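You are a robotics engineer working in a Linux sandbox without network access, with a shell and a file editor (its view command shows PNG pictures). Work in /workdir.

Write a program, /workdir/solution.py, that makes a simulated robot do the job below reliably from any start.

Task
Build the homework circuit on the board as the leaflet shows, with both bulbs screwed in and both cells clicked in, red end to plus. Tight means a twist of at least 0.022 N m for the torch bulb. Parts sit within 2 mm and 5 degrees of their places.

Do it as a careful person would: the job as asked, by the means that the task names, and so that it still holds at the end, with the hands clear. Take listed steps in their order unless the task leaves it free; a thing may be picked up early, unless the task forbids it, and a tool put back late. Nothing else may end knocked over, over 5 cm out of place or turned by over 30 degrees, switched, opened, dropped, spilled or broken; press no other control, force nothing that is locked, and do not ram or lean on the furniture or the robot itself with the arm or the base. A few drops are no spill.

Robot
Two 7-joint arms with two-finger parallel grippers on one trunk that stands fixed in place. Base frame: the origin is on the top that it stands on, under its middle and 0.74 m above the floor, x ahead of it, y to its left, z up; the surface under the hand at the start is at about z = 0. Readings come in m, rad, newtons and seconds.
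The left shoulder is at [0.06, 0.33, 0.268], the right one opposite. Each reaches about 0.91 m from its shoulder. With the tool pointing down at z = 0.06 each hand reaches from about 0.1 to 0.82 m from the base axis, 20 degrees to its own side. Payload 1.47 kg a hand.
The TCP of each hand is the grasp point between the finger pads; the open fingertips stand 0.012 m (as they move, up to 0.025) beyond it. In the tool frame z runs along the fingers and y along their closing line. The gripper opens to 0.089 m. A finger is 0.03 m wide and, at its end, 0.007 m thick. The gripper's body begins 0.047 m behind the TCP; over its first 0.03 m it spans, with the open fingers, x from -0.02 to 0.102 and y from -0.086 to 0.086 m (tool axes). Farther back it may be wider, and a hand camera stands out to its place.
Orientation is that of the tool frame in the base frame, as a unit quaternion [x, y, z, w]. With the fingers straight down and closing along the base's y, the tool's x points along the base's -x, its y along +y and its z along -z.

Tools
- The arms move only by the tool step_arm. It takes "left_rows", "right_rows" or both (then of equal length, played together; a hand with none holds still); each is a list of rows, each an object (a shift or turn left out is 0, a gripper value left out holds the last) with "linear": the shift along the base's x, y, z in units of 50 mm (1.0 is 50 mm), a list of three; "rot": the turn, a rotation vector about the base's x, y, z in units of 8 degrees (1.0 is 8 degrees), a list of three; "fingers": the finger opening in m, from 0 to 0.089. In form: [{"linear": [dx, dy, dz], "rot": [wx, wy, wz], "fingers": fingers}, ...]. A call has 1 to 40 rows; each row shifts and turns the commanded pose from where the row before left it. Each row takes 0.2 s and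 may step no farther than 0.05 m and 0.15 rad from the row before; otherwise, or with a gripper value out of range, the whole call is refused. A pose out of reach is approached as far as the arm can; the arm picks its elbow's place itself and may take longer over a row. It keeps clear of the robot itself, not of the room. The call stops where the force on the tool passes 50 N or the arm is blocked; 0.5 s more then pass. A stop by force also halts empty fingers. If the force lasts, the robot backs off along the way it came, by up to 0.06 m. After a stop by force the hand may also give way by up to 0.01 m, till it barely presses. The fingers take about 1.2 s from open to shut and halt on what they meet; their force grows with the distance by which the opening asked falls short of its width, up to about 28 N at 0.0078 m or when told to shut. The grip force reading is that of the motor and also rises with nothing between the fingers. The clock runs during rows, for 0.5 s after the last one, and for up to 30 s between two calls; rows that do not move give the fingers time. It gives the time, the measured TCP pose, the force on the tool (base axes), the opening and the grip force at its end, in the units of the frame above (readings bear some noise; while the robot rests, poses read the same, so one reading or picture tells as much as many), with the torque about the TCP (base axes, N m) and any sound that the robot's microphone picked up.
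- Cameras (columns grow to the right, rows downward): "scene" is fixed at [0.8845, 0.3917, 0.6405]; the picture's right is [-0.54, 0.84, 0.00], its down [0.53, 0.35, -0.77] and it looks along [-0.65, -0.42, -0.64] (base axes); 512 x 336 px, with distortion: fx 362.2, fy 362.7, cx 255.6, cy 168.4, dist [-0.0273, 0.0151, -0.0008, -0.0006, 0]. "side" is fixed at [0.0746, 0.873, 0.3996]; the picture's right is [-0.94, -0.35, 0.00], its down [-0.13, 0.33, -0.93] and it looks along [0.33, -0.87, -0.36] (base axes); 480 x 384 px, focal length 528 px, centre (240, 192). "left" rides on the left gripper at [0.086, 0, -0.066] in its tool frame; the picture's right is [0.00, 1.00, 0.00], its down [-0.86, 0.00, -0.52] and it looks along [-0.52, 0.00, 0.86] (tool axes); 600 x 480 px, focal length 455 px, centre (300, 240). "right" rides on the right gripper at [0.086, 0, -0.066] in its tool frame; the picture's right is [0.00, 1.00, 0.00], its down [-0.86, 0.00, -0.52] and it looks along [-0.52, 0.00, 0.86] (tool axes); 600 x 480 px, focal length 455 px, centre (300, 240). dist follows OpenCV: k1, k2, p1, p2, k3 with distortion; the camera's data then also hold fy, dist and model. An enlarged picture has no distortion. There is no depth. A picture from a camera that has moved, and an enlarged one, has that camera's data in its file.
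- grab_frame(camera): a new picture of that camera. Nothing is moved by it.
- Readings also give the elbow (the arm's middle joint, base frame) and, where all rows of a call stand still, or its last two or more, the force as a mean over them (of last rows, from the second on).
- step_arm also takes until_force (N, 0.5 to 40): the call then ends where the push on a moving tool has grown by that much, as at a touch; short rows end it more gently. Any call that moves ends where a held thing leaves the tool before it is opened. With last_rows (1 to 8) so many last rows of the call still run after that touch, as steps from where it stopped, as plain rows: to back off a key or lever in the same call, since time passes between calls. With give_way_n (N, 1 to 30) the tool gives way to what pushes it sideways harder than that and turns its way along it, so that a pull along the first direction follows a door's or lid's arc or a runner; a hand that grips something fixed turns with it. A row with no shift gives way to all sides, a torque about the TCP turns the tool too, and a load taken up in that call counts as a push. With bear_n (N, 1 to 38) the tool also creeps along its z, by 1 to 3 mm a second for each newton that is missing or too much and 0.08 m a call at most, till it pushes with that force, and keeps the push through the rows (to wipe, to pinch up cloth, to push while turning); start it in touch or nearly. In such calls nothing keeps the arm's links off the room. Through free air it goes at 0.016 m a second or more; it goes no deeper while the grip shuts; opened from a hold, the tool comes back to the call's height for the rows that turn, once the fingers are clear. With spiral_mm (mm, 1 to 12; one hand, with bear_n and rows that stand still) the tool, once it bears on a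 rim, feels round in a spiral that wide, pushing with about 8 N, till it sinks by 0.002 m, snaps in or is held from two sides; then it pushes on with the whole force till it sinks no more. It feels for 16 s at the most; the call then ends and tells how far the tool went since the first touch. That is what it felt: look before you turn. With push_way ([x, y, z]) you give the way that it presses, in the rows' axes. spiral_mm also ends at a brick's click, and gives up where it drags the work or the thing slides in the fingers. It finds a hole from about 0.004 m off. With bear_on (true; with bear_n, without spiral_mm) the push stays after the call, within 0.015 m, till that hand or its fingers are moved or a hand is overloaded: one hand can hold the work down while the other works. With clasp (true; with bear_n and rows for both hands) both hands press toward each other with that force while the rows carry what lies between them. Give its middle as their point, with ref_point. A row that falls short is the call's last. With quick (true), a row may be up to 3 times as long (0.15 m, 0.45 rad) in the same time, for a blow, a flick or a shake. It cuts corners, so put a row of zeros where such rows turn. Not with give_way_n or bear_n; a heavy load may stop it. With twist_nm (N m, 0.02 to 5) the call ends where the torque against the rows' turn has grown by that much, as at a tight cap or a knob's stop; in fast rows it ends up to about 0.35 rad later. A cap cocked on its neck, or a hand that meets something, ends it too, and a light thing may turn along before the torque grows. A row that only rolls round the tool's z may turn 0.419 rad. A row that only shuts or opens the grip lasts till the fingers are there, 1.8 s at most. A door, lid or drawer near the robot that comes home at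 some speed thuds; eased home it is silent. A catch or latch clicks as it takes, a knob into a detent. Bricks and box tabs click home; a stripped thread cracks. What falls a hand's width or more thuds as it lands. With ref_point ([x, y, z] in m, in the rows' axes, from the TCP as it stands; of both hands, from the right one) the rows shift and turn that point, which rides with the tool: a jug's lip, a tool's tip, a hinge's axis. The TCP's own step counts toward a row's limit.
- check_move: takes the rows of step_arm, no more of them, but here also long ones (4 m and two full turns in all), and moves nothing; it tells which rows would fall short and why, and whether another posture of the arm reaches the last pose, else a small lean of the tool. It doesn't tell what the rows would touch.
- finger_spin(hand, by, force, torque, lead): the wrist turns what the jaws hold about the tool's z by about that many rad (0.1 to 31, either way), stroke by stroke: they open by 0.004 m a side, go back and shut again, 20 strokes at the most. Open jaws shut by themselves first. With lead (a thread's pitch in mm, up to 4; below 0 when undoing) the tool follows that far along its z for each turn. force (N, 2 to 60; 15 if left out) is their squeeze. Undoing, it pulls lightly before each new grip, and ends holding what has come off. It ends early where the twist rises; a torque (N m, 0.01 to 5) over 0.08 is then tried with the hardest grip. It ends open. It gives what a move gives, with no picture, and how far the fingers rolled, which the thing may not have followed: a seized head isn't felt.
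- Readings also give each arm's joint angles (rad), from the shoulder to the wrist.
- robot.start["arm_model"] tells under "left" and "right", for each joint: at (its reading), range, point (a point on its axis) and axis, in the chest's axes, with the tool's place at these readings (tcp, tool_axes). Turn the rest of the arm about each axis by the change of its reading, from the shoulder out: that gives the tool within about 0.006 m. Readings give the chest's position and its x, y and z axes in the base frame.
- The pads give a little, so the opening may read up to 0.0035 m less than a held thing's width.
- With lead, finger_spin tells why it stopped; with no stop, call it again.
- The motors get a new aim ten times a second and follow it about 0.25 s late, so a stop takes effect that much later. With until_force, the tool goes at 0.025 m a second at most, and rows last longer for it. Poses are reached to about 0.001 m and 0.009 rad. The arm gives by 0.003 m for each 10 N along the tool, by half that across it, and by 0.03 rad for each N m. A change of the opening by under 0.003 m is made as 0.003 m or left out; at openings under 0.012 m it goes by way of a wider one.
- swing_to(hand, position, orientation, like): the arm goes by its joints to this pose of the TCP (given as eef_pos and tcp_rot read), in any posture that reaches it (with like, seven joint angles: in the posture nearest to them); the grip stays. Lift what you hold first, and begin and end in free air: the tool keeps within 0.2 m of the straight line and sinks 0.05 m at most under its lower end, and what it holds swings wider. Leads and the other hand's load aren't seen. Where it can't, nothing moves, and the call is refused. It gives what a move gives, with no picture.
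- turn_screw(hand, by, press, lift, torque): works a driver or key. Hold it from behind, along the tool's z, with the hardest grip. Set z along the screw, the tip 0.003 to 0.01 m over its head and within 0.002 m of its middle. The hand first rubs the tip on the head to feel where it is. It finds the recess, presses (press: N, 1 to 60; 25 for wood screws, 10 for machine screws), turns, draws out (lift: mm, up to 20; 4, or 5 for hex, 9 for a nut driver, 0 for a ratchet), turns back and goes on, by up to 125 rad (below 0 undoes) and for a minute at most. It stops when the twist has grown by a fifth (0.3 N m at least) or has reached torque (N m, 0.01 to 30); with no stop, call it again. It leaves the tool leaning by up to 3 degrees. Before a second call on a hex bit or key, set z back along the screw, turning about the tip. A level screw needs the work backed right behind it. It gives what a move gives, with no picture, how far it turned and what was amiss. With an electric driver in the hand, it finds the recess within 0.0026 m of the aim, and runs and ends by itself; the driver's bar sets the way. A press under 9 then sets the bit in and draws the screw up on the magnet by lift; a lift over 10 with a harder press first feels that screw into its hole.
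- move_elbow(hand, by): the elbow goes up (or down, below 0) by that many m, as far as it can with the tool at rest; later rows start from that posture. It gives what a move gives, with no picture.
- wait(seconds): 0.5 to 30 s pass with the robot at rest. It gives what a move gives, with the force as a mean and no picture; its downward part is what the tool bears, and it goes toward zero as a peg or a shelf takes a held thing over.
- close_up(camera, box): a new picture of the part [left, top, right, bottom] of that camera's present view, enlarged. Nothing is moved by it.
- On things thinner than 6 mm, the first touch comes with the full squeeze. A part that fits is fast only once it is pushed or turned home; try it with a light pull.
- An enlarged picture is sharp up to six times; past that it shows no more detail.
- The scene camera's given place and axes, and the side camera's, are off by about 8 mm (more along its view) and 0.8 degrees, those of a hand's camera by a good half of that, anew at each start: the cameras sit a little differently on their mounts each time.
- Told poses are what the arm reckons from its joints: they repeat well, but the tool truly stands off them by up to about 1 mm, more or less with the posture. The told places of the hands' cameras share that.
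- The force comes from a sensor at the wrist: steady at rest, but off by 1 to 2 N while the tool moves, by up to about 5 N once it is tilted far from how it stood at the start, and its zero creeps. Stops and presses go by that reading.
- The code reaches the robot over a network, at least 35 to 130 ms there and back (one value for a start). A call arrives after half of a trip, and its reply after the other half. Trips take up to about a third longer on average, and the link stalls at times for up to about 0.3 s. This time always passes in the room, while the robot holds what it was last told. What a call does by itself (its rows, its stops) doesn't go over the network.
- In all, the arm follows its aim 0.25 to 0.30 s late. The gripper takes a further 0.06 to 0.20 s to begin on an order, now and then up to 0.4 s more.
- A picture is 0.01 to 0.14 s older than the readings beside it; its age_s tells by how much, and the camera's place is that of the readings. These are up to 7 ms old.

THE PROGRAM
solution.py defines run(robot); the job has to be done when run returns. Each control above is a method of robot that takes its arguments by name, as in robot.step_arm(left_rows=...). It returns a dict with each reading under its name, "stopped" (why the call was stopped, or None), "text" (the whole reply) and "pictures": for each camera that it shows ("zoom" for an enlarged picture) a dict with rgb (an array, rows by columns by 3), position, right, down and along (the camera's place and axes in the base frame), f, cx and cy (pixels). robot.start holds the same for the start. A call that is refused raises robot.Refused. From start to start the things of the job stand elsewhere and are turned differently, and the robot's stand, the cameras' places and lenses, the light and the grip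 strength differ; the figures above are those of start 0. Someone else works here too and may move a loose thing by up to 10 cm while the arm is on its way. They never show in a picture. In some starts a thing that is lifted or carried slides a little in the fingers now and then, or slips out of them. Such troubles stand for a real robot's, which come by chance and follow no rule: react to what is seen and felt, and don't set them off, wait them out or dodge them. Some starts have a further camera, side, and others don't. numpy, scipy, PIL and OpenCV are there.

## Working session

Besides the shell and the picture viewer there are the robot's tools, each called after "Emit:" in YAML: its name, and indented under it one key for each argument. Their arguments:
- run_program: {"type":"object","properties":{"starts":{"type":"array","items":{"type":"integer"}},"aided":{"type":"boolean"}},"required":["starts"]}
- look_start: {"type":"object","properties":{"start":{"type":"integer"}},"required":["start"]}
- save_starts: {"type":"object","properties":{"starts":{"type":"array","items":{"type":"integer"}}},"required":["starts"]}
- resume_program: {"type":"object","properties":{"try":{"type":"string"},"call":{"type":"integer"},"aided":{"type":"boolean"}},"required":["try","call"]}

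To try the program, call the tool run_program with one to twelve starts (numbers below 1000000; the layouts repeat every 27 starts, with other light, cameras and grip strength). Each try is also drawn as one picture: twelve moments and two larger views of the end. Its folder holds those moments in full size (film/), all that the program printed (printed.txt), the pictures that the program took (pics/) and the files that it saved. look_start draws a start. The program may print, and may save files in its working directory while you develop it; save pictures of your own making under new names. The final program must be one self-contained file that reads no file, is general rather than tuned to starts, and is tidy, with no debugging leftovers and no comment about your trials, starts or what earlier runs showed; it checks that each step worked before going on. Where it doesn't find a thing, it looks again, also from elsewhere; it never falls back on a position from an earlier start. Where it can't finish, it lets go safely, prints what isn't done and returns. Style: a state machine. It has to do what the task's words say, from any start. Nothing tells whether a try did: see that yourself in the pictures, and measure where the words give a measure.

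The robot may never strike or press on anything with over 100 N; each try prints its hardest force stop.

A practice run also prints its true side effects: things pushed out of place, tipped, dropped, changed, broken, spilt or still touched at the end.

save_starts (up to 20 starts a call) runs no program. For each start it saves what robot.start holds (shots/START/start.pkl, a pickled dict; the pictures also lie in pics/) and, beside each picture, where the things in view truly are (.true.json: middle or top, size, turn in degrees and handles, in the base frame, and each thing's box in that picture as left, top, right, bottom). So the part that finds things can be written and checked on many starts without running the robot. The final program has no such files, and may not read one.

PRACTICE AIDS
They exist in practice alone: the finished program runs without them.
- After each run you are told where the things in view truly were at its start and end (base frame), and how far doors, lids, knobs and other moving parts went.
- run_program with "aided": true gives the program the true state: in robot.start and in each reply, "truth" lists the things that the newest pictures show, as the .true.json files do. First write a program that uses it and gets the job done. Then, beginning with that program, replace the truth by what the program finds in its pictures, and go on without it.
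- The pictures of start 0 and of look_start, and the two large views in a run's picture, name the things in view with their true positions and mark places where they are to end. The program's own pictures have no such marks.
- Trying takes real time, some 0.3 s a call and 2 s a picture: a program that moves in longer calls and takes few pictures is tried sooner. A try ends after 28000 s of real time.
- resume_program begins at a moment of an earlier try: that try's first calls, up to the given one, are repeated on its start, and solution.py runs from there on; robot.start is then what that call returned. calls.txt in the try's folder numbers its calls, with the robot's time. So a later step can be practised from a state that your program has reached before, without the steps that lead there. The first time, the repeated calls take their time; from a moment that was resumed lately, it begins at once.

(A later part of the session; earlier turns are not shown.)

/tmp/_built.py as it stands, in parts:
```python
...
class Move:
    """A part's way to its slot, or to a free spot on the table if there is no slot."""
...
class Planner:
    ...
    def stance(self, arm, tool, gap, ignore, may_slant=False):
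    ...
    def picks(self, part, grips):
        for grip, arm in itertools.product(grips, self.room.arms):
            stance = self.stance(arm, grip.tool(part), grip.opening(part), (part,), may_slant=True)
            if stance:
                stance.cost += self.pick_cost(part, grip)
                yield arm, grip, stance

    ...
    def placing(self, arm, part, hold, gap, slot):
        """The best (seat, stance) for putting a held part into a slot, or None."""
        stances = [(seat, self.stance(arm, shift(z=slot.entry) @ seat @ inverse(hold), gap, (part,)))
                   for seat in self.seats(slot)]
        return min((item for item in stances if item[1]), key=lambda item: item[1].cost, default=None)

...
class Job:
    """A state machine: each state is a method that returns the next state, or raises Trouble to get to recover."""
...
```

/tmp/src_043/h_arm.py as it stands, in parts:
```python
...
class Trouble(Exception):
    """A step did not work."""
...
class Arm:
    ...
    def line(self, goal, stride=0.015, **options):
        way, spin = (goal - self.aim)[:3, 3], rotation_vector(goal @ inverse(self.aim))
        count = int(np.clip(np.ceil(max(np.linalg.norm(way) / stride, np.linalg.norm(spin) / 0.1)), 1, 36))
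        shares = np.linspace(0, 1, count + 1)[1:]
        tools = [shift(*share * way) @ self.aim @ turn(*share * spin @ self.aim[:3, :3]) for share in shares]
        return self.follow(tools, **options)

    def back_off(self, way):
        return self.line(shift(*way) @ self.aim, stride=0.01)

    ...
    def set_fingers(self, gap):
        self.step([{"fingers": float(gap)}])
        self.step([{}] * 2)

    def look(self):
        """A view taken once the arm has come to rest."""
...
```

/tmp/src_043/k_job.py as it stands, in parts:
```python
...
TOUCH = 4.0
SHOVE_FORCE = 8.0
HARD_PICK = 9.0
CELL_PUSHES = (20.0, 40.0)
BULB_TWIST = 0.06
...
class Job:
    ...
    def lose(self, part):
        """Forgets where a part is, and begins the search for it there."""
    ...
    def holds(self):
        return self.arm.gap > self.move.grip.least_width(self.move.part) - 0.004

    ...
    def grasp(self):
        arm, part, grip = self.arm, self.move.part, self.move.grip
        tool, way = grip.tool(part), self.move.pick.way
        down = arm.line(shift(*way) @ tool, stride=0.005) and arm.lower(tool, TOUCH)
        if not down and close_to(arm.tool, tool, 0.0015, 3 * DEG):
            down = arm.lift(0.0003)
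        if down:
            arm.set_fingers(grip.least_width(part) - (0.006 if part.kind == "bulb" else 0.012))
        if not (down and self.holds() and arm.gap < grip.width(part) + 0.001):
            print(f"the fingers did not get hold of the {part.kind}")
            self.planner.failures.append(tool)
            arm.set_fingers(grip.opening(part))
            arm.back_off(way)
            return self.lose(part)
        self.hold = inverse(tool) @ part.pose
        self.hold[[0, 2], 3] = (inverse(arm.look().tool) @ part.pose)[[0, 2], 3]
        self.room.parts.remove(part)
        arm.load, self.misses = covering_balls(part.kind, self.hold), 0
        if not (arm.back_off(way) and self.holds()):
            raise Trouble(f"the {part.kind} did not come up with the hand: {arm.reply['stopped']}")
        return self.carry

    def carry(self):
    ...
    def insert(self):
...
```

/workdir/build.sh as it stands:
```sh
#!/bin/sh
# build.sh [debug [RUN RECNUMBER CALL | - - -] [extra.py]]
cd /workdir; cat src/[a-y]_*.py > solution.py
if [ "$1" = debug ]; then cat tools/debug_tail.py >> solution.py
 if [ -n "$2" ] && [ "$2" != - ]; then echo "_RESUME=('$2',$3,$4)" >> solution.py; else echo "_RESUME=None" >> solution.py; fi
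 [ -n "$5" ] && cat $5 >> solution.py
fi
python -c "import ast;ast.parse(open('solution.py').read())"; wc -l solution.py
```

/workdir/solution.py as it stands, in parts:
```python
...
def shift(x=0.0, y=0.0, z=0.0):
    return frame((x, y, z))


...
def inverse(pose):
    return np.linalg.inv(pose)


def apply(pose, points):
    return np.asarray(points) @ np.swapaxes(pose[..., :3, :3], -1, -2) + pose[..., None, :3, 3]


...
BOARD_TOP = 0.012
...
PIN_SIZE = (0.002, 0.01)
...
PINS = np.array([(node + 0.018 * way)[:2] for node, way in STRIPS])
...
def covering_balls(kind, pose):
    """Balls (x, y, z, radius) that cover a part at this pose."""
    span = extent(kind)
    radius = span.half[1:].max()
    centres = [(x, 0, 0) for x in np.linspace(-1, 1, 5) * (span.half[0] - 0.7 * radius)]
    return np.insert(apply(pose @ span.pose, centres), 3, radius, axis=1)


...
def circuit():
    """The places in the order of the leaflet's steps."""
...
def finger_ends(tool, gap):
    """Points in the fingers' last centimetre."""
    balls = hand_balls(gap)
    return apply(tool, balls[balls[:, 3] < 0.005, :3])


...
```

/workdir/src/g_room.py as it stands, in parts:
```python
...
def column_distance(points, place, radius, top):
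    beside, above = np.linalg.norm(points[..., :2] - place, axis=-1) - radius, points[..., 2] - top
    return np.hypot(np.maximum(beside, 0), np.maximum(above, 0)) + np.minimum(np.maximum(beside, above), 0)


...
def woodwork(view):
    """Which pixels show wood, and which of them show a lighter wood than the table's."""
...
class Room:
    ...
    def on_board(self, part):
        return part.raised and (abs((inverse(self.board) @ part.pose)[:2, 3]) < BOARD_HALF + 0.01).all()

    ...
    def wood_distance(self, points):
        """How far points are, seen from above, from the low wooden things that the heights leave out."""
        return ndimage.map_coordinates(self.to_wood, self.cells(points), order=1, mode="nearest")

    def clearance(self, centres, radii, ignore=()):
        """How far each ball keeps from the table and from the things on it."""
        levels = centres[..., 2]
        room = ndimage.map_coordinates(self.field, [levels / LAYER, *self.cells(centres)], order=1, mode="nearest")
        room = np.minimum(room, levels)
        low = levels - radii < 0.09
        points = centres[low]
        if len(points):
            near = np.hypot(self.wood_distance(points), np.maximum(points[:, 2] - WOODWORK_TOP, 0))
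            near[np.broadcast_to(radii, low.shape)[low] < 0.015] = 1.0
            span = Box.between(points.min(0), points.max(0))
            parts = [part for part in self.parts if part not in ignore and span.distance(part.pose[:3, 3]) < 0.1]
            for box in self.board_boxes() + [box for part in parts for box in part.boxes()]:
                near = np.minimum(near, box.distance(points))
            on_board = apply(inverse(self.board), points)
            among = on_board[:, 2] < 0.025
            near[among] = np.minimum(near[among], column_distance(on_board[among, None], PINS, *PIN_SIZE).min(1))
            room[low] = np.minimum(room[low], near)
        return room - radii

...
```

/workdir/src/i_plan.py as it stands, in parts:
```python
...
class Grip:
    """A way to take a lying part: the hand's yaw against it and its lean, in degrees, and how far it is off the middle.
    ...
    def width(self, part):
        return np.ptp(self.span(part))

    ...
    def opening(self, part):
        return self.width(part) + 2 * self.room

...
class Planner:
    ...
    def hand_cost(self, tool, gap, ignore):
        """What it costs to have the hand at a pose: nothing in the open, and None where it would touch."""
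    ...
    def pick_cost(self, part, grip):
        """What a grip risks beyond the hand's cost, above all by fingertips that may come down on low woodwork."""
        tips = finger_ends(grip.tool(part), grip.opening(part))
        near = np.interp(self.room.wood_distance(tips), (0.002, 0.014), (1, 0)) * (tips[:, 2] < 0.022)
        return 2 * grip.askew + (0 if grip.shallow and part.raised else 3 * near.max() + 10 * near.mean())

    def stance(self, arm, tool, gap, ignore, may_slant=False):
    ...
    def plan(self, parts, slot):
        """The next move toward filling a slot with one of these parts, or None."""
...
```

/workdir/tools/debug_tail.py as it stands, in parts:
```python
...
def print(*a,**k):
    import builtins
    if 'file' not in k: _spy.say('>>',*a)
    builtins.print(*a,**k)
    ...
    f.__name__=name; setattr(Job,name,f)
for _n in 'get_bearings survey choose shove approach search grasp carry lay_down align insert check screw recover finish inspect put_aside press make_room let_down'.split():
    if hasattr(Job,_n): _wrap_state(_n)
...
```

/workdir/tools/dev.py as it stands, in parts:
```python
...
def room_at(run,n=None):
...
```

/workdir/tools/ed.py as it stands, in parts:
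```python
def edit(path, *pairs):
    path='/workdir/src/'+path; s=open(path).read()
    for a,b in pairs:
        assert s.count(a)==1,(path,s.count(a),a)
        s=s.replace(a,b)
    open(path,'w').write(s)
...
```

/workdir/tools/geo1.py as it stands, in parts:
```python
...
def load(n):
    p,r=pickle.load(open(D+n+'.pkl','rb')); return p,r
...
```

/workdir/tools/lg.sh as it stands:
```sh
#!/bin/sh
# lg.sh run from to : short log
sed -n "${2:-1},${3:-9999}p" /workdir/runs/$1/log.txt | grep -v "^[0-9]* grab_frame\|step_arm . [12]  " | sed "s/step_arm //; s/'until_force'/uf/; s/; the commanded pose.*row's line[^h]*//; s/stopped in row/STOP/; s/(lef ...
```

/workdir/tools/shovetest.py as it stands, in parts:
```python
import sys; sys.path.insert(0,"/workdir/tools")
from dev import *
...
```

```bash
cd /workdir && cat src/h_arm.py
```

```text
# ---------------------------------------------------------------------------------------------------------------------
# Moving an arm
# ---------------------------------------------------------------------------------------------------------------------

ROW_SHIFT = 0.05
ROW_TURN = 8 * DEG
JOINT_EFFORT = np.array([1.0, 1.0, 0.8, 0.8, 0.5, 0.5, 0.3])
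ROUTE_ROOM = 0.02
AMONG_PARTS = 0.08
NO_LOAD = np.zeros((0, 4))
WAYS_OUT = [np.array([shift(z=0.04 * step) for step in range(1, 9)])] + [
    np.array([shift(*beside(np.zeros(3), bearing, 0.03, 0.008) * step) for step in (1, 2, 3, 4)])
    for bearing in np.arange(0, 360, 45) * DEG]


class Trouble(Exception):
    """A step did not work."""


class NoRoute(Trouble):
    """An arm cannot be sent where it is wanted."""


class Arm:
    def __init__(self, robot, hand, room):
        self.robot, self.hand, self.room = robot, hand, room
        self.camera, self.reply, self.load = Camera(), robot.start, NO_LOAD
        self.chain = self.aim = None
        self.allow_for_drift()
        self.rest = self.posture
        self.dice = np.random.default_rng(0)
        room.arms.append(self)

    def allow_for_drift(self):
        self.chain = Chain(self.robot.start, self.hand, self.camera.drift)
        self.aim = self.tool

    def reading(self, name):
        return np.array(self.reply[f"{self.hand}_{name}"])

    @property
    def tool(self):
        told = frame(self.reading("eef_pos"), Rotation.from_quat(self.reading("tcp_rot")).as_matrix())
        return self.camera.drift @ told

    @property
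    def posture(self):
        return self.reading("joint angles")

    @property
    def gap(self):
        return float(self.reading("finger_gap"))

    def call(self, control, **arguments):
        try:
            self.reply = getattr(self.robot, control)(**arguments)
        except self.robot.Refused as refusal:
            raise NoRoute(f"{control} was refused: {refusal}") from refusal
        return self.reply["stopped"]

    def step(self, rows, **options):
        return self.call("step_arm", **{f"{self.hand}_rows": rows}, **options)

    def rows(self, tools):
        return [{"linear": list((b - a)[:3, 3] / ROW_SHIFT), "rot": list(rotation_vector(b @ inverse(a)) / ROW_TURN)}
                for a, b in zip([self.aim, *tools], tools)]

    def follow(self, tools, **options):
        """Moves the tool through these poses, and tells whether it got to the last."""
        stopped = self.step(self.rows(tools) + [{}], **options)
        arrived = not stopped and close_to(self.tool, tools[-1], 0.004, 3 * DEG)
        self.aim = tools[-1] if arrived else self.tool
        return arrived

    def line(self, goal, stride=0.015, **options):
        way, spin = (goal - self.aim)[:3, 3], rotation_vector(goal @ inverse(self.aim))
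        count = int(np.clip(np.ceil(max(np.linalg.norm(way) / stride, np.linalg.norm(spin) / 0.1)), 1, 36))
        shares = np.linspace(0, 1, count + 1)[1:]
        tools = [shift(*share * way) @ self.aim @ turn(*share * spin @ self.aim[:3, :3]) for share in shares]
        return self.follow(tools, **options)

    def back_off(self, way):
        return self.line(shift(*way) @ self.aim, stride=0.01)

    def lift(self, height):
        return self.back_off((0, 0, height))

    def rise(self):
        """Goes straight up if the fingers are down among the parts."""
        if self.tool[2, 3] < AMONG_PARTS:
            self.lift(AMONG_PARTS + 0.005 - self.tool[2, 3])

    def lower(self, goal, force, stride=0.004):
        """Moves gently toward the goal till it is there or the push has grown by this force."""
        return self.line(goal, stride, until_force=force)

    def set_fingers(self, gap):
        self.step([{"fingers": float(gap)}])
        self.step([{}] * 2)

    def look(self):
        """A view taken once the arm has come to rest."""
        for _ in range(6):
            before = self.posture
            self.call("wait", seconds=0.5)
            if abs(self.posture - before).max() < 0.01:
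                break
        view = View(self.robot.grab_frame(camera=self.hand)["pictures"][self.hand], self.camera, self.gap)
        self.camera.note_mount(inverse(self.tool) @ self.camera.drift @ view.told)
        return view

    def clearance(self, postures, gap=None, ignore=()):
        """By how much the arm and its load keep clear of everything in each posture."""
        return self.room.arm_clearance(self, postures, self.gap if gap is None else gap, ignore)

    def effort(self, postures):
        """How far postures are from the present one."""
        return np.linalg.norm((postures - self.posture) * JOINT_EFFORT, axis=-1)

    def best_posture(self, tool, gap=None, room=0.0, ignore=()):
        """The easiest clear posture for a tool pose and its cost, or None."""
        postures = self.chain.postures(tool)
        costs = self.chain.strain(postures) + 0.15 * self.effort(postures)
        order = costs.argsort()[:40:2]
        clear = order[self.clearance(postures[order], gap, ignore) >= room] if len(order) else order
        return (postures[clear[0]], costs[clear[0]]) if len(clear) else None

    def waypoints(self, start, goal):
        """Postures by way of which the arm may go: its ends lifted or drawn aside, and others strewn between them."""
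        moved = np.vstack([self.chain.along(posture, way @ self.chain.tool_pose(posture))[1:]
                           for posture in (start, goal) for way in WAYS_OUT])
        ends = np.vstack([start, goal, moved[self.clearance(moved) > 0]])
        a, b = ends[self.dice.integers(len(ends), size=(2, 160))]
        stir = self.dice.normal(size=(160, 7)) * np.geomspace(0.1, 0.7, 160)[:, None]
        strewn = np.clip(a + (b - a) * self.dice.random((160, 1)) + stir, self.chain.low + 0.15, self.chain.high - 0.15)
        return np.vstack([ends, strewn[self.clearance(strewn) >= ROUTE_ROOM]])

    def seek_route(self, goal, widening):
        """Postures joined by clear straight stretches that lead to the goal posture, the lower the better, or None.

        The room that the arm must have widens with its distance from the route's ends.
        """
        nodes = np.array([self.posture, goal])
        ends = self.chain.tool_pose(nodes)[:, :3, 3]
        slack = np.minimum(self.clearance(nodes), 0) - 0.001

        def is_clear(a, b):
            postures = np.linspace(a, b, 3 + int(np.linalg.norm((b - a) * JOINT_EFFORT) / 0.025))
            away = np.linalg.norm(self.chain.tool_pose(postures)[:, None, :3, 3] - ends, axis=-1)
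            return (self.clearance(postures) >= np.minimum((slack + widening * away).min(1), ROUTE_ROOM)).all()

        if is_clear(*nodes):
            return nodes
        nodes = self.waypoints(*nodes)
        tools = self.chain.tool_pose(nodes)
        toll = 0.1 + 2 * tools[:, 2, 3] * (len(self.load) > 0) + 0.5 * (1 + tools[:, 2, 2])
        costs = np.linalg.norm((nodes[:, None] - nodes) * JOINT_EFFORT, axis=-1) + toll[:, None] + toll
        checked = {}
        for _ in range(600):
            before = dijkstra(costs, indices=0, return_predecessors=True)[1]
            if before[1] < 0:
                break
            path = [1]
            while path[0] != 0:
                path.insert(0, before[path[0]])
            for leg in zip(path, path[1:]):
                checked[leg] = checked.get(leg) or is_clear(*nodes[list(leg)])
                if not checked[leg]:
                    costs[leg] = costs[leg[::-1]] = np.inf
                    break
            else:
                return nodes[path]
        return None

    def route(self, goal):
        for widening in (0.15, 0.07, 0.03):
            nodes = self.seek_route(goal, widening)
            if nodes is not None:
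                return nodes
        raise NoRoute("there is no clear way for the arm")

    def hop(self, posture):
        """Goes to a posture close by, by the joints or else by rows, and tells whether the arm has taken it."""
        tool = self.chain.tool_pose(posture)
        told = inverse(self.camera.drift) @ tool
        try:
            stopped = self.call("swing_to", hand=self.hand, position=list(told[:3, 3]), like=list(posture),
                                orientation=list(Rotation.from_matrix(told[:3, :3]).as_quat()))
            self.aim = self.tool if stopped else tool
        except NoRoute:
            tools = self.chain.tool_pose(np.linspace(self.posture, posture, 31)[1:])
            if "every row is in reach" not in self.robot.check_move(**{f"{self.hand}_rows": self.rows(tools)})["text"]:
                raise
            stopped = not self.follow(tools)
        if stopped:
            raise Trouble(f"the {self.hand} arm did not get to where it was sent: {self.reply['stopped']}")
        return abs(self.posture - posture).max() < 0.2

    def travel(self, goal):
        """Goes to a posture, or to one close by with the same tool pose, in hops that keep to a checked route."""
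        tool = self.chain.tool_pose(goal)
        for _ in range(8):
            nodes = self.route(goal)
            if self.room.busy not in (None, self):
                self.room.busy.park()
            self.room.busy = self
            hops = [posture for a, b in zip(nodes, nodes[1:])
                    for posture in np.linspace(a, b, 2 + int(np.linalg.norm((b - a) * JOINT_EFFORT) / 0.7))[1:]]
            if all(map(self.hop, hops)) or close_to(self.aim, tool, 0.001, DEG):
                return
            nearest = self.chain.along(self.posture, [tool])[1:]
            if len(nearest) and self.clearance(nearest)[0] > min(self.clearance(goal[None])[0], ROUTE_ROOM) / 2:
                goal = nearest[0]
        raise NoRoute(f"the {self.hand} arm does not keep to its route")

    def go_to_best(self, choices, room=ROUTE_ROOM):
        """Goes to the best that it can reach of these (tool pose, penalty), and tells whether there was one."""
        ranked = []
        for tool, penalty in choices:
            if len(ranked) < 3 or penalty < ranked[2][0]:
                found = self.best_posture(tool, room=room)
                ranked += [(found[1] + penalty, found[0])] if found else []
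                ranked.sort(key=lambda item: item[0])
        for _, posture in ranked[:3]:
            try:
                self.travel(posture)
                return True
            except NoRoute:
                continue
        return False

    def find_rest(self):
        """Goes up, and out to the arm's own side as far as there is room, and makes that its resting place."""
        side, stand = np.sign(self.chain.shoulder[1]), shift(*self.chain.shoulder[:2])
        ahead = shift(0.38, 0, 0.4) @ turn(z=np.pi) @ TOOL_DOWN
        choices = [(stand @ turn(z=side * out * DEG) @ ahead, (80 - out) / 100) for out in range(80, -21, -20)]
        if not self.go_to_best(choices):
            raise Trouble(f"the {self.hand} arm finds no way to a resting place")
        self.rest, self.room.busy = self.posture, None

    def park(self):
        if self.room.busy is self:
            self.travel(self.rest)
            self.rest, self.room.busy = self.posture, None

    def aim_camera(self, eyes, target, rolls=np.arange(0, 360, 30) * DEG):
        """Takes the camera to the best of these (place, penalty) from which it can look at the target."""
        choices = []
        for (eye, penalty), roll in itertools.product(eyes, rolls):
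            along = unit(target - eye)
            right = unit(np.cross(along, (np.cos(roll), np.sin(roll), 0)))
            tool = frame(eye, np.stack([right, np.cross(along, right), along], 1)) @ inverse(CAMERA_MOUNT)
            choices.append((tool, penalty + 1 + tool[2, 2]))
        return self.go_to_best(sorted(choices, key=lambda choice: choice[1]))
```

```bash
cd /workdir && W=200 tools/lg.sh 046_start685945 148 228 | cut -c1-175; echo ......; W=200 tools/lg.sh 046_start685945 1007 1024 | cut -c1-175; echo; echo "force stops over all debug runs:"; grep -c "passed its limit" runs/0[234]*/log.txt | grep -v ":0"
```

```text
== approach t=411 switch right G(180, 0, -0.006, room=0.0045) slot cost 1.3 [0.397 0.006 0.02 ] -> [0.385 0.001 0.02 ]
286 swing l [0.464 0.493 0.286] self [0.183, 0.274] dq 0.29
   part switch hits 110/125 sure 0.88 moved [ 0.3  0.1 -0.4] [-0.1 -0.   0. ] err [-0.2  0.9 -1.3] yaw -91.2/89.0
== grasp t=428
296 r 15 {uf: 4.0} [0.3962, -0.0007, 0.0407] F [0.0, -0.3, 0.2] gap 0.0262 0.1 
301 r 7  [0.3963, -0.0006, 0.0413] F [1.4, 0.1, 0.3] gap 0.0179 27.5 STOP 4 the force on the tool passed its limit at 63 N (the readings are from after the stop); the commande
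>> grasp: the switch did not come up with the hand: STOP 4 the force on the tool passed its limit at 63 N (the readings are from after the stop); the commanded pose is now the
== recover t=441
302 r 4  [0.3959, -0.0007, 0.0422] F [0.9, 0.0, -0.1] gap 0.0179 28.3 STOP 4 the force on the tool passed its limit at 66 N (the readings are from after the stop); the command
== carry t=443
303 swing r [ 0.385 -0.006  0.096] self [0.179, 0.237] dq 0.19
303 swing_to r 0  [0.3956, -0.0008, 0.0425] F [0.9, 0.0, 0.1] gap 0.0179 28.2 stopped the force on the tool passed its limit at 50 N (the readings are from after the stop); th
>> carry: the right arm did not get to where it was sent: stopped the force on the tool passed its limit at 50 N (the readings are from after the stop); the commanded pose is 
== recover t=445
304 r 5  [0.3954, -0.001, 0.0434] F [0.3, -0.4, 0.6] gap 0.0179 27.2 STOP 4 the force on the tool passed its limit at 68 N (the readings are from after the stop); the commande
== put_aside t=447
== carry t=448
305 swing r [ 0.396 -0.     0.096] self [0.177, 0.242] dq 0.21
305 swing_to r 0  [0.3956, -0.0009, 0.0436] F [0.2, 0.0, 0.1] gap 0.0179 27.8 stopped the force on the tool passed its limit at 55 N (the readings are from after the stop); th
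>> carry: the right arm did not get to where it was sent: stopped the force on the tool passed its limit at 55 N (the readings are from after the stop); the commanded pose is 
== recover t=450
306 r 4  [0.3953, -0.0008, 0.0443] F [0.4, -0.1, -0.3] gap 0.0179 28.1 STOP 4 the force on the tool passed its limit at 65 N (the readings are from after the stop); the comman
== put_aside t=453
== carry t=453
307 swing r [ 0.396 -0.     0.096] self [0.177, 0.242] dq 0.21
307 swing_to r 0  [0.3955, -0.0008, 0.0445] F [0.0, -0.1, -0.1] gap 0.0179 27.7 stopped the force on the tool passed its limit at 53 N (the readings are from after the stop); 
>> carry: the right arm did not get to where it was sent: stopped the force on the tool passed its limit at 53 N (the readings are from after the stop); the commanded pose is 
== recover t=456
308 r 4  [0.3952, -0.0011, 0.0458] F [-0.3, -0.7, 0.2] gap 0.0179 28.1 STOP 4 the force on the tool passed its limit at 72 N (the readings are from after the stop); the comman
== put_aside t=459
== carry t=460
309 swing r [ 0.396 -0.     0.096] self [0.177, 0.242] dq 0.20
309 swing_to r 0  [0.3956, -0.001, 0.0463] F [0.2, 0.1, -0.2] gap 0.0179 28.2 stopped the force on the tool passed its limit at 55 N (the readings are from after the stop); th
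>> carry: the right arm did not get to where it was sent: stopped the force on the tool passed its limit at 55 N (the readings are from after the stop); the commanded pose is 
== recover t=463
310 r 5  [0.3953, -0.0011, 0.0761] F [0.0, -0.3, -0.3] gap 0.0179 27.6 
== put_aside t=465
== carry t=466
== lay_down t=468
312 r 13 {uf: 4.0} [0.3967, 0.0003, 0.0515] F [0.3, -0.4, -0.1] gap 0.0179 27.7 
313 r 16 {uf: 4.0} [0.3968, 0.0002, 0.0473] F [0.4, -0.6, 0.7] gap 0.0179 28.4 STOP 6 forcehe tool got
316 r 7  [0.3969, -0.0001, 0.1029] F [0.2, -0.4, -0.3] gap 0.0277 0.1 
== search t=480
317 swing r [ 0.481 -0.113  0.226] self [0.183, 0.261] dq 0.11
322 swing l [0.486 0.448 0.313] self [0.183, 0.278] dq 0.18
   board share 0.98 n 214 moved [-0.1  0.5  0.5] [ 0.06  0.04 -0.  ]
   board share 0.97 n 211 moved [-0.1  0.6  0.5] [0.08 0.05 0.01]
   board share 0.98 n 195 moved [-0.2  0.2  0.2] [0.06 0.05 0.02]
   height switch None
== choose t=523
== approach t=524 switch left G(0, 30, 0.006, room=0.0045) slot cost 1.8 [0.397 0.007 0.02 ] -> [0.385 0.001 0.02 ]
348 swing l [0.367 0.019 0.135] self [0.182, 0.234] dq 0.12
   part switch hits 127/132 sure 0.96 moved [ 0.5  0.2 -0.6] [-0.   0.  -0.1] err [ 0.6  0.4 -1.2] yaw -91.2/89.0
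== grasp t=534
354 l 15 {uf: 4.0} [0.3973, -0.0024, 0.0429] F [1.6, 0.8, -0.9] gap 0.0274 0.2 
359 l 7  [0.3979, -0.0023, 0.0985] F [1.3, 0.7, -1.6] gap 0.0179 27.9 
== carry t=544
== align t=545
......
== approach t=1833 bulb left G(60, -12, -0.007, room=0.0028) TABLE cost 7.8 [ 0.399 -0.258  0.007] -> [ 0.26  -0.109  0.008]
   part bulb hits 44/44 sure 1.00 moved [-1.   0.4 -0. ] [-0.  -0.   0.2] err [5.3 5.2 0.1] yaw -144.5/106.0
== grasp t=1852
1219 l 15 {uf: 4.0} [0.3953, -0.2504, 0.0291] F [-0.5, 0.0, 1.4] gap 0.0353 0.0 
1224 l 7  [0.3953, -0.2498, 0.0856] F [-0.6, 0.3, 1.2] gap 0.0182 25.1 
== carry t=1863
== lay_down t=1872
1228 l 12 {uf: 4.0} [0.2511, -0.1138, 0.0435] F [-0.4, 0.1, 1.3] gap 0.0182 24.8 
1229 l 16 {uf: 4.0} [0.2509, -0.1137, 0.0331] F [-0.3, 0.3, 2.2] gap 0.0182 25.7 STOP 15 forcehe tool got

force stops over all debug runs:
runs/046_start685945/log.txt:15
```

```bash
cd /workdir && grep -n "def finger_ends" -A8 src/c_kinematics.py; grep -n "def hand_balls" -A22 src/c_kinematics.py; grep -n "\.lower(\|def lower" src/*.py | cut -c1-60; grep -n "\.lower(" tools/debug_tail.py tools/x_slip*.py
```

```text
54:def finger_ends(tool, gap):
55-    """Points in the fingers' last centimetre."""
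56-    balls = hand_balls(gap)
57-    return apply(tool, balls[balls[:, 3] < 0.005, :3])
58-
59-
60-def guard_balls(gap):
61-    """The coarser balls by which the robot keeps its hand off the arms' bases."""
62-    pairs = ((gap / 2 - 0.002, 0.0136, 0.019), (0.048 + 0.25 * gap, -0.046, 0.013))
35:def hand_balls(gap):
36-    """The hand as balls (x, y, z, radius) in the tool frame."""
37-    tip = fingertip(gap)
38-    knuckle = np.array([gap / 2 + 0.009, tip - 0.047])
39-    crank = np.array([0.04 + 0.36 * gap, -0.04 - 0.3 * gap])
40-    balls = []
41-    for side in (-1, 1):
42-        balls += [(x, side * (gap / 2 + 0.0035), tip - z, 0.0035)
43-                  for x in (-0.0125, -0.006, 0, 0.006, 0.0125) for z in (0.003, 0.01)]
44-        balls += [(x, side * (gap / 2 + 0.0065), tip - z, 0.0065)
45-                  for x in (-0.0095, 0, 0.0095) for z in (0.018, 0.028, 0.038)]
46-        balls += [(x, side * y, z, 0.012) for x in (-0.007, 0.007) for y, z in np.linspace(knuckle, crank, 4)]
47-        balls += [(0, side * 0.026, z, radius) for z, radius in ((-0.072, 0.028), (-0.1, 0.031), (-0.13, 0.035))]
48-    balls += [(0, 0, z, 0.043) for z in (-0.155, -0.185, -0.215, -0.25, -0.28)]
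49-    balls += [(-0.04, 0, -0.09, 0.021), (-0.04, 0, -0.108, 0.021)]
50-    balls += [(0.095, 0, -0.079, 0.022), (0.072, 0, -0.095, 0.018), (0.048, 0, -0.11, 0.018)]
51-    return np.array(balls)
52-
53-
54-def finger_ends(tool, gap):
55-    """Points in the fingers' last centimetre."""
56-    balls = hand_balls(gap)
57-    return apply(tool, balls[balls[:, 3] < 0.005, :3])
src/h_arm.py:93:    def lower(self, goal, force, stride=0.00
src/k_job.py:187:        if arm.lower(shift(z=0.004) @ start
src/k_job.py:188:            if not arm.lower(shift(z=-0.004
src/k_job.py:190:            arm.lower(shift(*self.move.stro
src/k_job.py:214:        down = arm.line(shift(*way) @ tool,
src/k_job.py:242:        if arm.lower(shift(z=0.01) @ tool, 
src/k_job.py:243:            arm.lower(shift(z=-0.004) @ too
src/k_job.py:261:            if not arm.lower(goal if height
src/k_job.py:267:        arm.lower(shift(z=-ABOVE_SEAT - 0.0
src/k_job.py:288:        if arm.lower(shift(z=self.slot.entr
src/k_job.py:290:                arm.lower(shift(z=-0.016) @
src/k_job.py:307:        if not arm.lower(tool, TOUCH):
src/k_job.py:370:        self.arm.lower(shift(z=-self.arm.to
```

```bash
cd /workdir && cp -r src /tmp/src_046 && sed -i 's/\.lower(/.ease(/g; s/def lower(/def ease(/' src/k_job.py src/h_arm.py && cat > /tmp/e1.py <<'E'
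import sys; sys.path.insert(0,"/workdir/tools")
from ed import *
edit('g_room.py',('''    def clearance(self, centres, radii, ignore=()):
''','''    def pin_distance(self, points):
        """How far points are from the board's pins."""
        return column_distance(apply(inverse(self.board), points)[:, None], PINS, *PIN_SIZE).min(1)

    def clearance(self, centres, radii, ignore=()):
'''),('''            on_board = apply(inverse(self.board), points)
            among = on_board[:, 2] < 0.025
            near[among] = np.minimum(near[among], column_distance(on_board[among, None], PINS, *PIN_SIZE).min(1))
''','''            among = points[:, 2] < BOARD_TOP + 0.025
            near[among] = np.minimum(near[among], self.pin_distance(points[among]))
'''))
edit('i_plan.py',('''        """What a grip risks beyond the hand's cost, above all by fingertips that may come down on low woodwork."""
        tips = finger_ends(grip.tool(part), grip.opening(part))
        near = np.interp(self.room.wood_distance(tips), (0.002, 0.014), (1, 0)) * (tips[:, 2] < 0.022)
        return 2 * grip.askew + (0 if grip.shallow and part.raised else 3 * near.max() + 10 * near.mean())
''','''        """What a grip risks beyond the hand's cost: fingertips that meet low woodwork, or wedge between pins."""
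        tool = grip.tool(part)
        tips, shut = finger_ends(tool, grip.opening(part)), finger_ends(tool, grip.width(part))
        near = np.interp(self.room.wood_distance(tips), (0.002, 0.014), (1, 0)) * (tips[:, 2] < 0.022)
        on_wood = 0 if grip.shallow and part.raised else 3 * near.max() + 10 * near.mean()
        return 2 * grip.askew + on_wood + 6 * (self.room.pin_distance(shut).min() < 0.004)
'''))
edit('k_job.py',('''SHOVE_FORCE = 8.0
''','''SHOVE_FORCE = 8.0
PULL = 12.0
'''),('''        arm, part, grip = self.arm, self.move.part, self.move.grip
        tool, way = grip.tool(part), self.move.pick.way
        down = arm.line(shift(*way) @ tool, stride=0.005) and arm.ease(tool, TOUCH)
''','''        arm, part, grip = self.arm, self.move.part, self.move.grip
        tool = grip.tool(part)
        down = arm.line(shift(*self.move.pick.way) @ tool, stride=0.005) and arm.ease(tool, TOUCH)
'''),('''        if not (down and self.holds() and arm.gap < grip.width(part) + 0.001):
            print(f"the fingers did not get hold of the {part.kind}")
            self.planner.failures.append(tool)
            arm.set_fingers(grip.opening(part))
            arm.back_off(way)
            return self.lose(part)
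        self.hold = inverse(tool) @ part.pose
        self.hold[[0, 2], 3] = (inverse(arm.look().tool) @ part.pose)[[0, 2], 3]
        self.room.parts.remove(part)
        arm.load, self.misses = covering_balls(part.kind, self.hold), 0
        if not (arm.back_off(way) and self.holds()):
            raise Trouble(f"the {part.kind} did not come up with the hand: {arm.reply['stopped']}")
        return self.carry
''','''        if down and self.holds() and arm.gap < grip.width(part) + 0.001:
            return self.take_up
        print(f"the fingers did not get hold of the {part.kind}")
        return self.withdraw

    def take_up(self):
        arm, part = self.arm, self.move.part
        tool, top = self.move.grip.tool(part), shift(*self.move.pick.way) @ arm.aim
        hold = inverse(tool) @ part.pose
        hold[[0, 2], 3] = (inverse(arm.look().tool) @ part.pose)[[0, 2], 3]
        up = arm.ease(top, PULL, stride=0.005) or arm.ease(top, PULL, stride=0.002)
        if not up and self.holds() and (arm.tool - tool)[2, 3] < PIN_SIZE[1]:
            print(f"the {part.kind} or a finger is stuck")
            arm.ease(tool, TOUCH, stride=0.002)
            return self.withdraw
        self.room.parts.remove(part)
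        self.hold, arm.load, self.misses = hold, covering_balls(part.kind, hold), 0
        if not (up and self.holds()):
            raise Trouble(f"the {part.kind} did not come up with the hand: {arm.reply['stopped']}")
        return self.carry

    def withdraw(self):
        """Gives up a grip and leaves the part where it lies."""
        part, grip = self.move.part, self.move.grip
        self.planner.failures.append(grip.tool(part))
        self.arm.set_fingers(grip.opening(part))
        self.arm.back_off(self.move.pick.way)
        return self.lose(part)
'''))
E
python /tmp/e1.py && sed -i "s/ search grasp carry / search grasp take_up withdraw carry /" tools/debug_tail.py && ./build.sh && python tools/lint.py && awk 'length>120' solution.py | head -3
cat > /tmp/v2.py <<'E'
import sys; sys.path.insert(0,"/workdir/tools")
from dev import *
run='046_start685945'
ns=[int(x[-8:-4]) for x in sorted(glob.glob(f'/workdir/runs/{run}/rec/0*.pkl'))]
n=[n for n in ns if 286<n<300][0]; print([m for m in ns if 270<m<302])
room=room_at(run,n); pl=Planner(room)
part=[p for p in room.parts if p.kind=='switch'][0]
for g in (Grip(180,0,-.006),Grip(180),Grip(0,30,.006),Grip(0,0,0,True)):
    print(g,pl.hand_cost(g.tool(part),g.opening(part),(part,)),pl.pick_cost(part,g),room.pin_distance(finger_ends(g.tool(part),g.width(part))).min())
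m=pl.plan([part],circuit()[0]); print(m.arm.hand,m.grip,m.cost,bool(m.slot))
E
python /tmp/v2.py; sed -n 290,300p runs/046_start685945/calls.txt
```

```text
2449 solution.py
undefined set()
unused []
[273, 277, 281, 294, 300]
Grip(yaw=180, lean=0, offset=-0.006, shallow=False, room=0.0045) 0.579579154705232 6.0 0.0025281237500153096
Grip(yaw=180, lean=0, offset=0.0, shallow=False, room=0.0045) None 6.0 -0.00048651842737519884
Grip(yaw=0, lean=30, offset=0.006, shallow=False, room=0.0045) 0.293099079189881 0.0 0.005214578516761885
Grip(yaw=0, lean=0, offset=0, shallow=True, room=0.0045) 0.34238019276219744 0 0.004206002085558045
left Grip(yaw=0, lean=30, offset=0.006, shallow=False, room=0.0045) 1.8156121318018092 True
290 445.7 s swing_to
291 447.2 s swing_to
292 449.5 s swing_to
293 450.6 s wait
294 450.6 s grab_frame
295 452.5 s step_arm
296 456.1 s step_arm
297 457.9 s step_arm
298 458.9 s step_arm
299 460.0 s wait
300 460.0 s grab_frame
```

```bash
cd /workdir && sed -i 's/self.room.pin_distance(shut).min() < 0.004)/self.room.pin_distance(shut).min() < 0.0035)/' src/i_plan.py && cat tools/x_stop.py && cat tools/x_stop.py > /tmp/x_wedge.py && cat >> /tmp/x_wedge.py <<'E'

def _pc(self,part,grip,_old=Planner.pick_cost):
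    return _old(self,part,grip)%6 + (0 if (grip.yaw,grip.lean,grip.offset)==(180,0,-0.006) or self.failures else 3)
Planner.pick_cost=_pc
E
./build.sh debug 046_start685945 294 294 /tmp/x_wedge.py
```

```text
# practice scenario: end once one more slot is done
def _check(self,_old=Job.check):
    nxt=_old(self)
    return None if self.slot.done else nxt
_check.__name__='check'; Job.check=_check
import builtins as _b
def print(*a,**k):
    if 'file' in k: _b.print(*a,**k)
    else:
        _spy.say('>>',*a)
        if not str(a[0]).startswith('not done'): _b.print(*a)
2566 solution.py
```

Emit:
resume_program:
  try: "046_start685945"
  call: 294

```text
start 685945: the program ran to its end; ended at 565 s after 76 calls; force stops 0; side effects: none; picture: runs/047_start685945/film.png
truly, at the start (base frame, m): blue link middle [0.411, 0.302, 0.008], turned -164.0 degrees; blue link middle [0.167, -0.048, 0.008], turned 60.0 degrees; blue link middle [0.206, 0.284, 0.008], turned 63.0 degrees; blue link middle [0.474, 0.235, 0.008], turned -116.0 degrees; blue link middle [0.484, 0.38, 0.008], turned 102.0 degrees; red switch block middle [0.229, -0.214, 0.014], turned 8.0 degrees; green resistor block middle [0.312, 0.267, 0.011], turned -124.0 degrees; yellow bulb holder middle [0.138, -0.119, 0.013], turned 41.0 degrees; yellow bulb holder middle [0.294, -0.27, 0.013], turned -59.0 degrees; torch bulb middle [0.424, 0.024, 0.007], turned -19.0 degrees; red-tipped cell middle [0.308, -0.115, 0.007], turned -64.0 degrees; torch bulb middle [0.395, -0.263, 0.007], turned 106.0 degrees; red-tipped cell middle [0.196, 0.089, 0.007], turned -90.0 degrees; circuit leaflet middle [0.598, -0.027, 0.133], turned -91.0 degrees; wooden push knob middle [0.365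, 0.475, 0.017], turned -90.0 degrees; white piston middle [0.34, 0.565, 0.066], turned -90.0 degrees
truly, at the end (base frame, m): blue link middle [0.411, 0.302, 0.008], turned -164.0 degrees; blue link middle [0.167, -0.048, 0.008], turned 60.0 degrees; blue link middle [0.206, 0.284, 0.008], turned 63.0 degrees; blue link middle [0.474, 0.235, 0.008], turned -116.0 degrees; blue link middle [0.484, 0.38, 0.008], turned 102.0 degrees; red switch block middle [0.385, 0.0, 0.026], turned 90.0 degrees; green resistor block middle [0.312, 0.267, 0.011], turned -124.0 degrees; yellow bulb holder middle [0.138, -0.119, 0.013], turned 41.0 degrees; yellow bulb holder middle [0.294, -0.27, 0.013], turned -59.0 degrees; torch bulb middle [0.493, 0.006, 0.007], turned 131.0 degrees; red-tipped cell middle [0.308, -0.115, 0.007], turned -64.0 degrees; torch bulb middle [0.395, -0.263, 0.007], turned 106.0 degrees; red-tipped cell middle [0.196, 0.089, 0.007], turned -90.0 degrees; circuit leaflet middle [0.598, -0.027, 0.133], turned -91.0 degrees; bulb and cell rack middle [0.395, -0.173, 0.007], turned -90.0 degrees
the switch is not where it was
real 84 s, 370 calls, 12 pictures
```

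```bash
cd /workdir && W=200 tools/lg.sh 047_start685945 1 70 | cut -c1-170; python - <<'E'
import sys; sys.path.insert(0,"/workdir/tools")
from dev import *
run='046_start685945'; last={}
for f in sorted(glob.glob(f'/workdir/runs/{run}/rec/0*.pkl')):
    d=pickle.load(open(f,'rb'))
    for t in d['truth'] or []:
        if t['name']=='torch bulb' and t['centre'][1]>-0.05 and t['centre'][0]>.41:
            k=tuple(t['centre'])
            if k!=last.get('b'): print(d['n'],d['state'],k,t['yaw']); last['b']=k
E
```

```text
== choose t=0
== approach t=1 switch right G(180, 0, -0.006, room=0.0045) slot cost 1.3 [0.397 0.006 0.02 ] -> [0.385 0.001 0.02 ]
   part switch hits 12/125 sure 0.05 moved [-0.8 -3.2 -0.1] [ 0.1 -0.   3.9]
>> the switch is not where it was
== search t=4
306 swing l [0.515 0.251 0.266] self [0.182, 0.28] dq 0.26
311 swing l [0.393 0.032 0.206] self [0.182, 0.257] dq 0.17
316 swing l [0.401 0.004 0.224] self [0.182, 0.253] dq 0.14
   board share 0.98 n 215 moved [0.1 0.4 0.3] [0.04 0.05 0.02]
   board share 1.00 n 187 moved [-0.5  0.4 -0.1] [0.04 0.03 0.02]
   board share 0.96 n 217 moved [-0.1  0.7  0.4] [0.07 0.05 0.03]
   height switch None
321 swing l [0.473 0.463 0.328] self [0.183, 0.292] dq 0.23
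326 swing r [ 0.51  -0.187  0.256] self [0.183, 0.265] dq 0.13
== choose t=45
== approach t=45 switch left G(0, 30, 0.0, room=0.0045) slot cost 1.6 [ 0.405 -0.003  0.02 ] -> [0.385 0.001 0.02 ]
   part switch hits 125/129 sure 0.97 moved [-0.   0.  -0.2] [-0.   0.   0.1]
== grasp t=57
352 l 15 {uf: 4.0} [0.4047, -0.0048, 0.0437] F [1.3, 0.5, -1.1] gap 0.0274 0.1 
== take_up t=62
357 l 12 {uf: 12.0} [0.4044, -0.005, 0.0989] F [1.2, 0.5, -1.2] gap 0.0179 28.1 
== carry t=67
== align t=68
   part switch hits 105/114 sure 0.92 moved [ 0.3  0.1 -0. ] [ 0.  0. -0.]
   part switch hits 103/113 sure 0.91 moved [ 0.3  0.2 -0.2] [ 0.   0.3 -0. ]
   board share 0.96 n 114 moved [0.3 0.1 0.2] [0.08 0.02 0.  ]
361 l 10 {uf: 4.0} [0.3855, -0.0001, 0.0649] F [1.5, 0.6, -1.0] gap 0.0179 28.0 
   part switch hits 101/114 sure 0.89 moved [ 0.2  0.2 -0. ] [ 0.  0. -0.]
   part switch hits 100/113 sure 0.88 moved [ 0.3  0.2 -0.2] [ 0.   0.2 -0. ]
   board share 0.97 n 102 moved [0.2 0.4 0.5] [ 0.12  0.01 -0.01]
364 l 3 {uf: 4.0} [0.3854, -0.0008, 0.0595] F [1.5, 0.9, -1.2] gap 0.0179 28.8 
== insert t=75
365 l 19 {uf: 4.0} [0.3854, -0.0011, 0.044] F [1.4, 0.8, -0.6] gap 0.0179 27.5 STOP 19 forcehe tool got
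368 l 7  [0.3856, -0.001, 0.0984] F [1.5, 0.9, -1.2] gap 0.0274 0.2 
== check t=83
   board share 0.96 n 120 moved [0.3 0.2 0.3] [ 0.1  -0.    0.01]
   part switch hits 126/130 sure 0.97 moved [ 0.1  0.3 -0.9] [-0.1  0.   0.1]
   height switch -0.9
>> not done: the resistor at (-0.035, -0.035) on the board
>> not done: the holder at (0.000, 0.000) on the board
>> not done: the holder at (-0.070, 0.000) on the board
>> not done: the link at (0.035, 0.105) on the board
>> not done: the link at (0.000, 0.070) on the board
>> not done: the link at (-0.035, 0.035) on the board
>> not done: the link at (0.000, -0.070) on the board
>> not done: the link at (0.035, -0.105) on the board
>> not done: the cell at (0.070, 0.000) on the board
3 get_bearings (0.424, 0.024, 0.007) -19.0
```

```bash
cd /workdir && ls runs/047_start685945/rec | tail -4; tail -2 runs/047_start685945/calls.txt; cat tools/x_stop.py > /tmp/x_wedge.py && cat >> /tmp/x_wedge.py <<'E'

_todo=[0.0007,0.0,-0.0007]
def _START(job):
    def first():
        slot=job.slot=job.slots[0]; part=slot.part; slot.part=None; slot.done=False
        arm,grip,pick=next(job.planner.picks(part,[Grip(0,0,0.0,True)]))
        goal=shift(0.012,0.006)@part.pose
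        job.move=Move(arm,part,grip,pick,goal,job.planner.stance(arm,shift(0.012,0.006,0.002)@pick.tool,grip.opening(part),(part,)))
        return job.approach
    return first
def _choose(self,_old=Job.choose):
    if _todo and not self.planner.failures:
        part=[p for p in self.room.parts if p.kind=='switch'][0]; arm=self.arms[0]
        seat=self.room.board@self.slots[0].pose; off=(inverse(part.pose)@seat)[0,3]+_todo.pop(); _todo.clear()
        for yaw in (0,180):
            grip=Grip(yaw,0,off*(1 if yaw==0 else -1),room=0.006); pick=self.planner.stance(arm,grip.tool(part),grip.opening(part),(part,))
            if pick:
                self.slot=self.slots[0]; self.move=Move(arm,part,grip,pick,*self.planner.placing(arm,part,inverse(pick.tool)@part.pose,grip.opening(part),self.slot),self.slot)
                return self.approach
        print('no wedge stance')
    return _old(self)
_choose.__name__='choose'; Job.choose=_choose
E
N=$(ls runs/047_start685945/rec | grep '^0' | tail -1 | cut -c2-4); ./build.sh debug 047_start685945 $N $N /tmp/x_wedge.py; echo $N
```

```text
0363.pkl
0370.pkl
room.pkl
start.pkl
369 564.9 s wait
370 565.0 s grab_frame
2584 solution.py
370
```

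Emit:
resume_program:
  try: "047_start685945"
  call: 370

```text
start 685945: the program ran to its end; ended at 670 s after 71 calls; force stops 0; side effects: none; picture: runs/048_start685945/film.png
truly, at the start (base frame, m): blue link middle [0.411, 0.302, 0.008], turned -164.0 degrees; blue link middle [0.167, -0.048, 0.008], turned 60.0 degrees; blue link middle [0.206, 0.284, 0.008], turned 63.0 degrees; blue link middle [0.474, 0.235, 0.008], turned -116.0 degrees; blue link middle [0.484, 0.38, 0.008], turned 102.0 degrees; red switch block middle [0.229, -0.214, 0.014], turned 8.0 degrees; green resistor block middle [0.312, 0.267, 0.011], turned -124.0 degrees; yellow bulb holder middle [0.138, -0.119, 0.013], turned 41.0 degrees; yellow bulb holder middle [0.294, -0.27, 0.013], turned -59.0 degrees; torch bulb middle [0.424, 0.024, 0.007], turned -19.0 degrees; red-tipped cell middle [0.308, -0.115, 0.007], turned -64.0 degrees; torch bulb middle [0.395, -0.263, 0.007], turned 106.0 degrees; red-tipped cell middle [0.196, 0.089, 0.007], turned -90.0 degrees; circuit leaflet middle [0.598, -0.027, 0.133], turned -91.0 degrees; wooden push knob middle [0.365, 0.475, 0.017], turned -90.0 degrees; white piston middle [0.34, 0.565, 0.066], turned -90.0 degrees
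truly, at the end (base frame, m): blue link middle [0.411, 0.302, 0.008], turned -164.0 degrees; blue link middle [0.167, -0.048, 0.008], turned 60.0 degrees; blue link middle [0.206, 0.284, 0.008], turned 63.0 degrees; blue link middle [0.474, 0.235, 0.008], turned -116.0 degrees; blue link middle [0.484, 0.38, 0.008], turned 102.0 degrees; red switch block middle [0.385, 0.0, 0.026], turned 90.0 degrees; green resistor block middle [0.312, 0.267, 0.011], turned -124.0 degrees; yellow bulb holder middle [0.138, -0.119, 0.013], turned 41.0 degrees; yellow bulb holder middle [0.294, -0.27, 0.013], turned -59.0 degrees; torch bulb middle [0.493, 0.006, 0.007], turned 131.0 degrees; red-tipped cell middle [0.308, -0.115, 0.007], turned -64.0 degrees; torch bulb middle [0.395, -0.263, 0.007], turned 106.0 degrees; red-tipped cell middle [0.196, 0.089, 0.007], turned -90.0 degrees; bulb and cell rack middle [0.395, -0.173, 0.007], turned -90.0 degrees; circuit leaflet middle [0.598, -0.027, 0.133], turned -91.0 degrees; white plug middle [0.559, -0.34, 0.005], turned 0.0 degrees
no wedge stance
real 93 s, 441 calls, 13 pictures
```

```bash
cd /workdir && W=200 tools/lg.sh 048_start685945 1 90 | grep -v "board share\|swing\|not done" | cut -c1-150
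```

```text
== approach t=0 switch left G(0, 0, 0.0, shallow=T, room=0.0045) TABLE cost 1.4 [0.385 0.001 0.02 ] -> [0.397 0.007 0.02 ]
   part switch hits 124/128 sure 0.97 moved [-0.1  0.6 -0.7] [-0.1  0.   0.3]
== grasp t=4
377 l 15 {uf: 4.0} [0.3865, 0.001, 0.048] F [0.3, 0.3, 0.2] gap 0.0274 0.0 
== take_up t=9
382 l 13 {uf: 12.0} [0.3862, 0.001, 0.1033] F [0.3, 0.2, 0.0] gap 0.0179 27.9 
== carry t=15
== lay_down t=17
384 l 13 {uf: 4.0} [0.3975, 0.0063, 0.0588] F [0.2, 0.0, 0.1] gap 0.0179 27.9 
385 l 16 {uf: 4.0} [0.3978, 0.0062, 0.0479] F [0.2, 0.3, 0.8] gap 0.0179 27.9 STOP 16 forcehe tool got
388 l 7  [0.3973, 0.0069, 0.1037] F [0.2, 0.3, 0.1] gap 0.0274 0.1 
== search t=28
   height switch None
>> no wedge stance
== choose t=57
== approach t=57 switch left G(0, 30, 0.006, room=0.0045) slot cost 1.9 [0.397 0.006 0.02 ] -> [0.385 0.001 0.02 ]
   part switch hits 126/131 sure 0.96 moved [ 0.4  0.4 -0.6] [ 0. -0.  0.]
== grasp t=64
423 l 15 {uf: 4.0} [0.3983, -0.0029, 0.0426] F [1.4, 0.6, -0.8] gap 0.0262 0.0 
== take_up t=69
428 l 13 {uf: 12.0} [0.3985, -0.0022, 0.0977] F [1.3, 0.8, -1.3] gap 0.0179 28.2 
== carry t=74
== align t=75
   part switch hits 105/112 sure 0.94 moved [0.5 0.4 0. ] [0. 0. 0.]
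   part switch hits 105/112 sure 0.94 moved [0.3 0.4 0.4] [0.  0.3 0. ]
432 l 10 {uf: 4.0} [0.3855, -0.0075, 0.0642] F [1.3, 1.1, -1.2] gap 0.0179 28.0 
   part switch hits 106/112 sure 0.95 moved [0.5 0.4 0. ] [-0.  0.  0.]
   part switch hits 107/112 sure 0.96 moved [0.4 0.4 0.4] [-0.   0.3  0. ]
435 l 3 {uf: 4.0} [0.3851, -0.0074, 0.0585] F [1.0, 0.9, -1.3] gap 0.0179 28.1 
== insert t=83
436 l 19 {uf: 4.0} [0.3852, -0.0075, 0.0427] F [1.2, 0.8, -0.7] gap 0.0179 28.3 STOP 19 forcehe tool got
439 l 7  [0.385, -0.0078, 0.0979] F [1.3, 0.9, -1.1] gap 0.0274 0.0 
== check t=91
   part switch hits 128/131 sure 0.98 moved [ 0.1  0.1 -1.1] [-0.1  0.  -0. ]
   height switch -1.1
>> real 93 s, 441 calls, 13 pictures
```

```bash
cd /workdir && ls runs/048_start685945/rec | tr '\n' ' '; cat tools/x_stop.py > /tmp/x_wedge.py && cat >> /tmp/x_wedge.py <<'E'

_todo=[0.0008,-0.0008,0.0]
def _choose(self,_old=Job.choose):
    if _todo:
        part=[p for p in self.room.parts if p.kind=='switch'][0]; arm=self.arms[1]
        seat=self.room.board@self.slots[0].pose; off=(inverse(part.pose)@seat)[0,3]+_todo.pop()
        for yaw in (0,180):
            grip=Grip(yaw,0,off,room=0.011); pick=self.planner.stance(arm,grip.tool(part),grip.opening(part),(part,))
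            place=pick and self.planner.placing(arm,part,inverse(pick.tool)@part.pose,0.027,self.slots[0])
            if place:
                self.slot=self.slots[0]; self.move=Move(arm,part,grip,pick,*place,self.slot); self.planner.failures.clear()
                return self.approach
        print('no wedge stance')
    return _old(self)
_choose.__name__='choose'; Job.choose=_choose
E
N=$(grep -A30 "== approach t=57" runs/048_start685945/log.txt | grep grab_frame | head -1 | cut -d' ' -f1); ./build.sh debug 048_start685945 $N $N /tmp/x_wedge.py; echo $N
```

```text
0375.pkl 0381.pkl 0393.pkl 0398.pkl 0402.pkl 0406.pkl 0411.pkl 0415.pkl 0421.pkl 0427.pkl 0431.pkl 0434.pkl 0441.pkl room.pkl start.pkl 2577 solution.py
421
```

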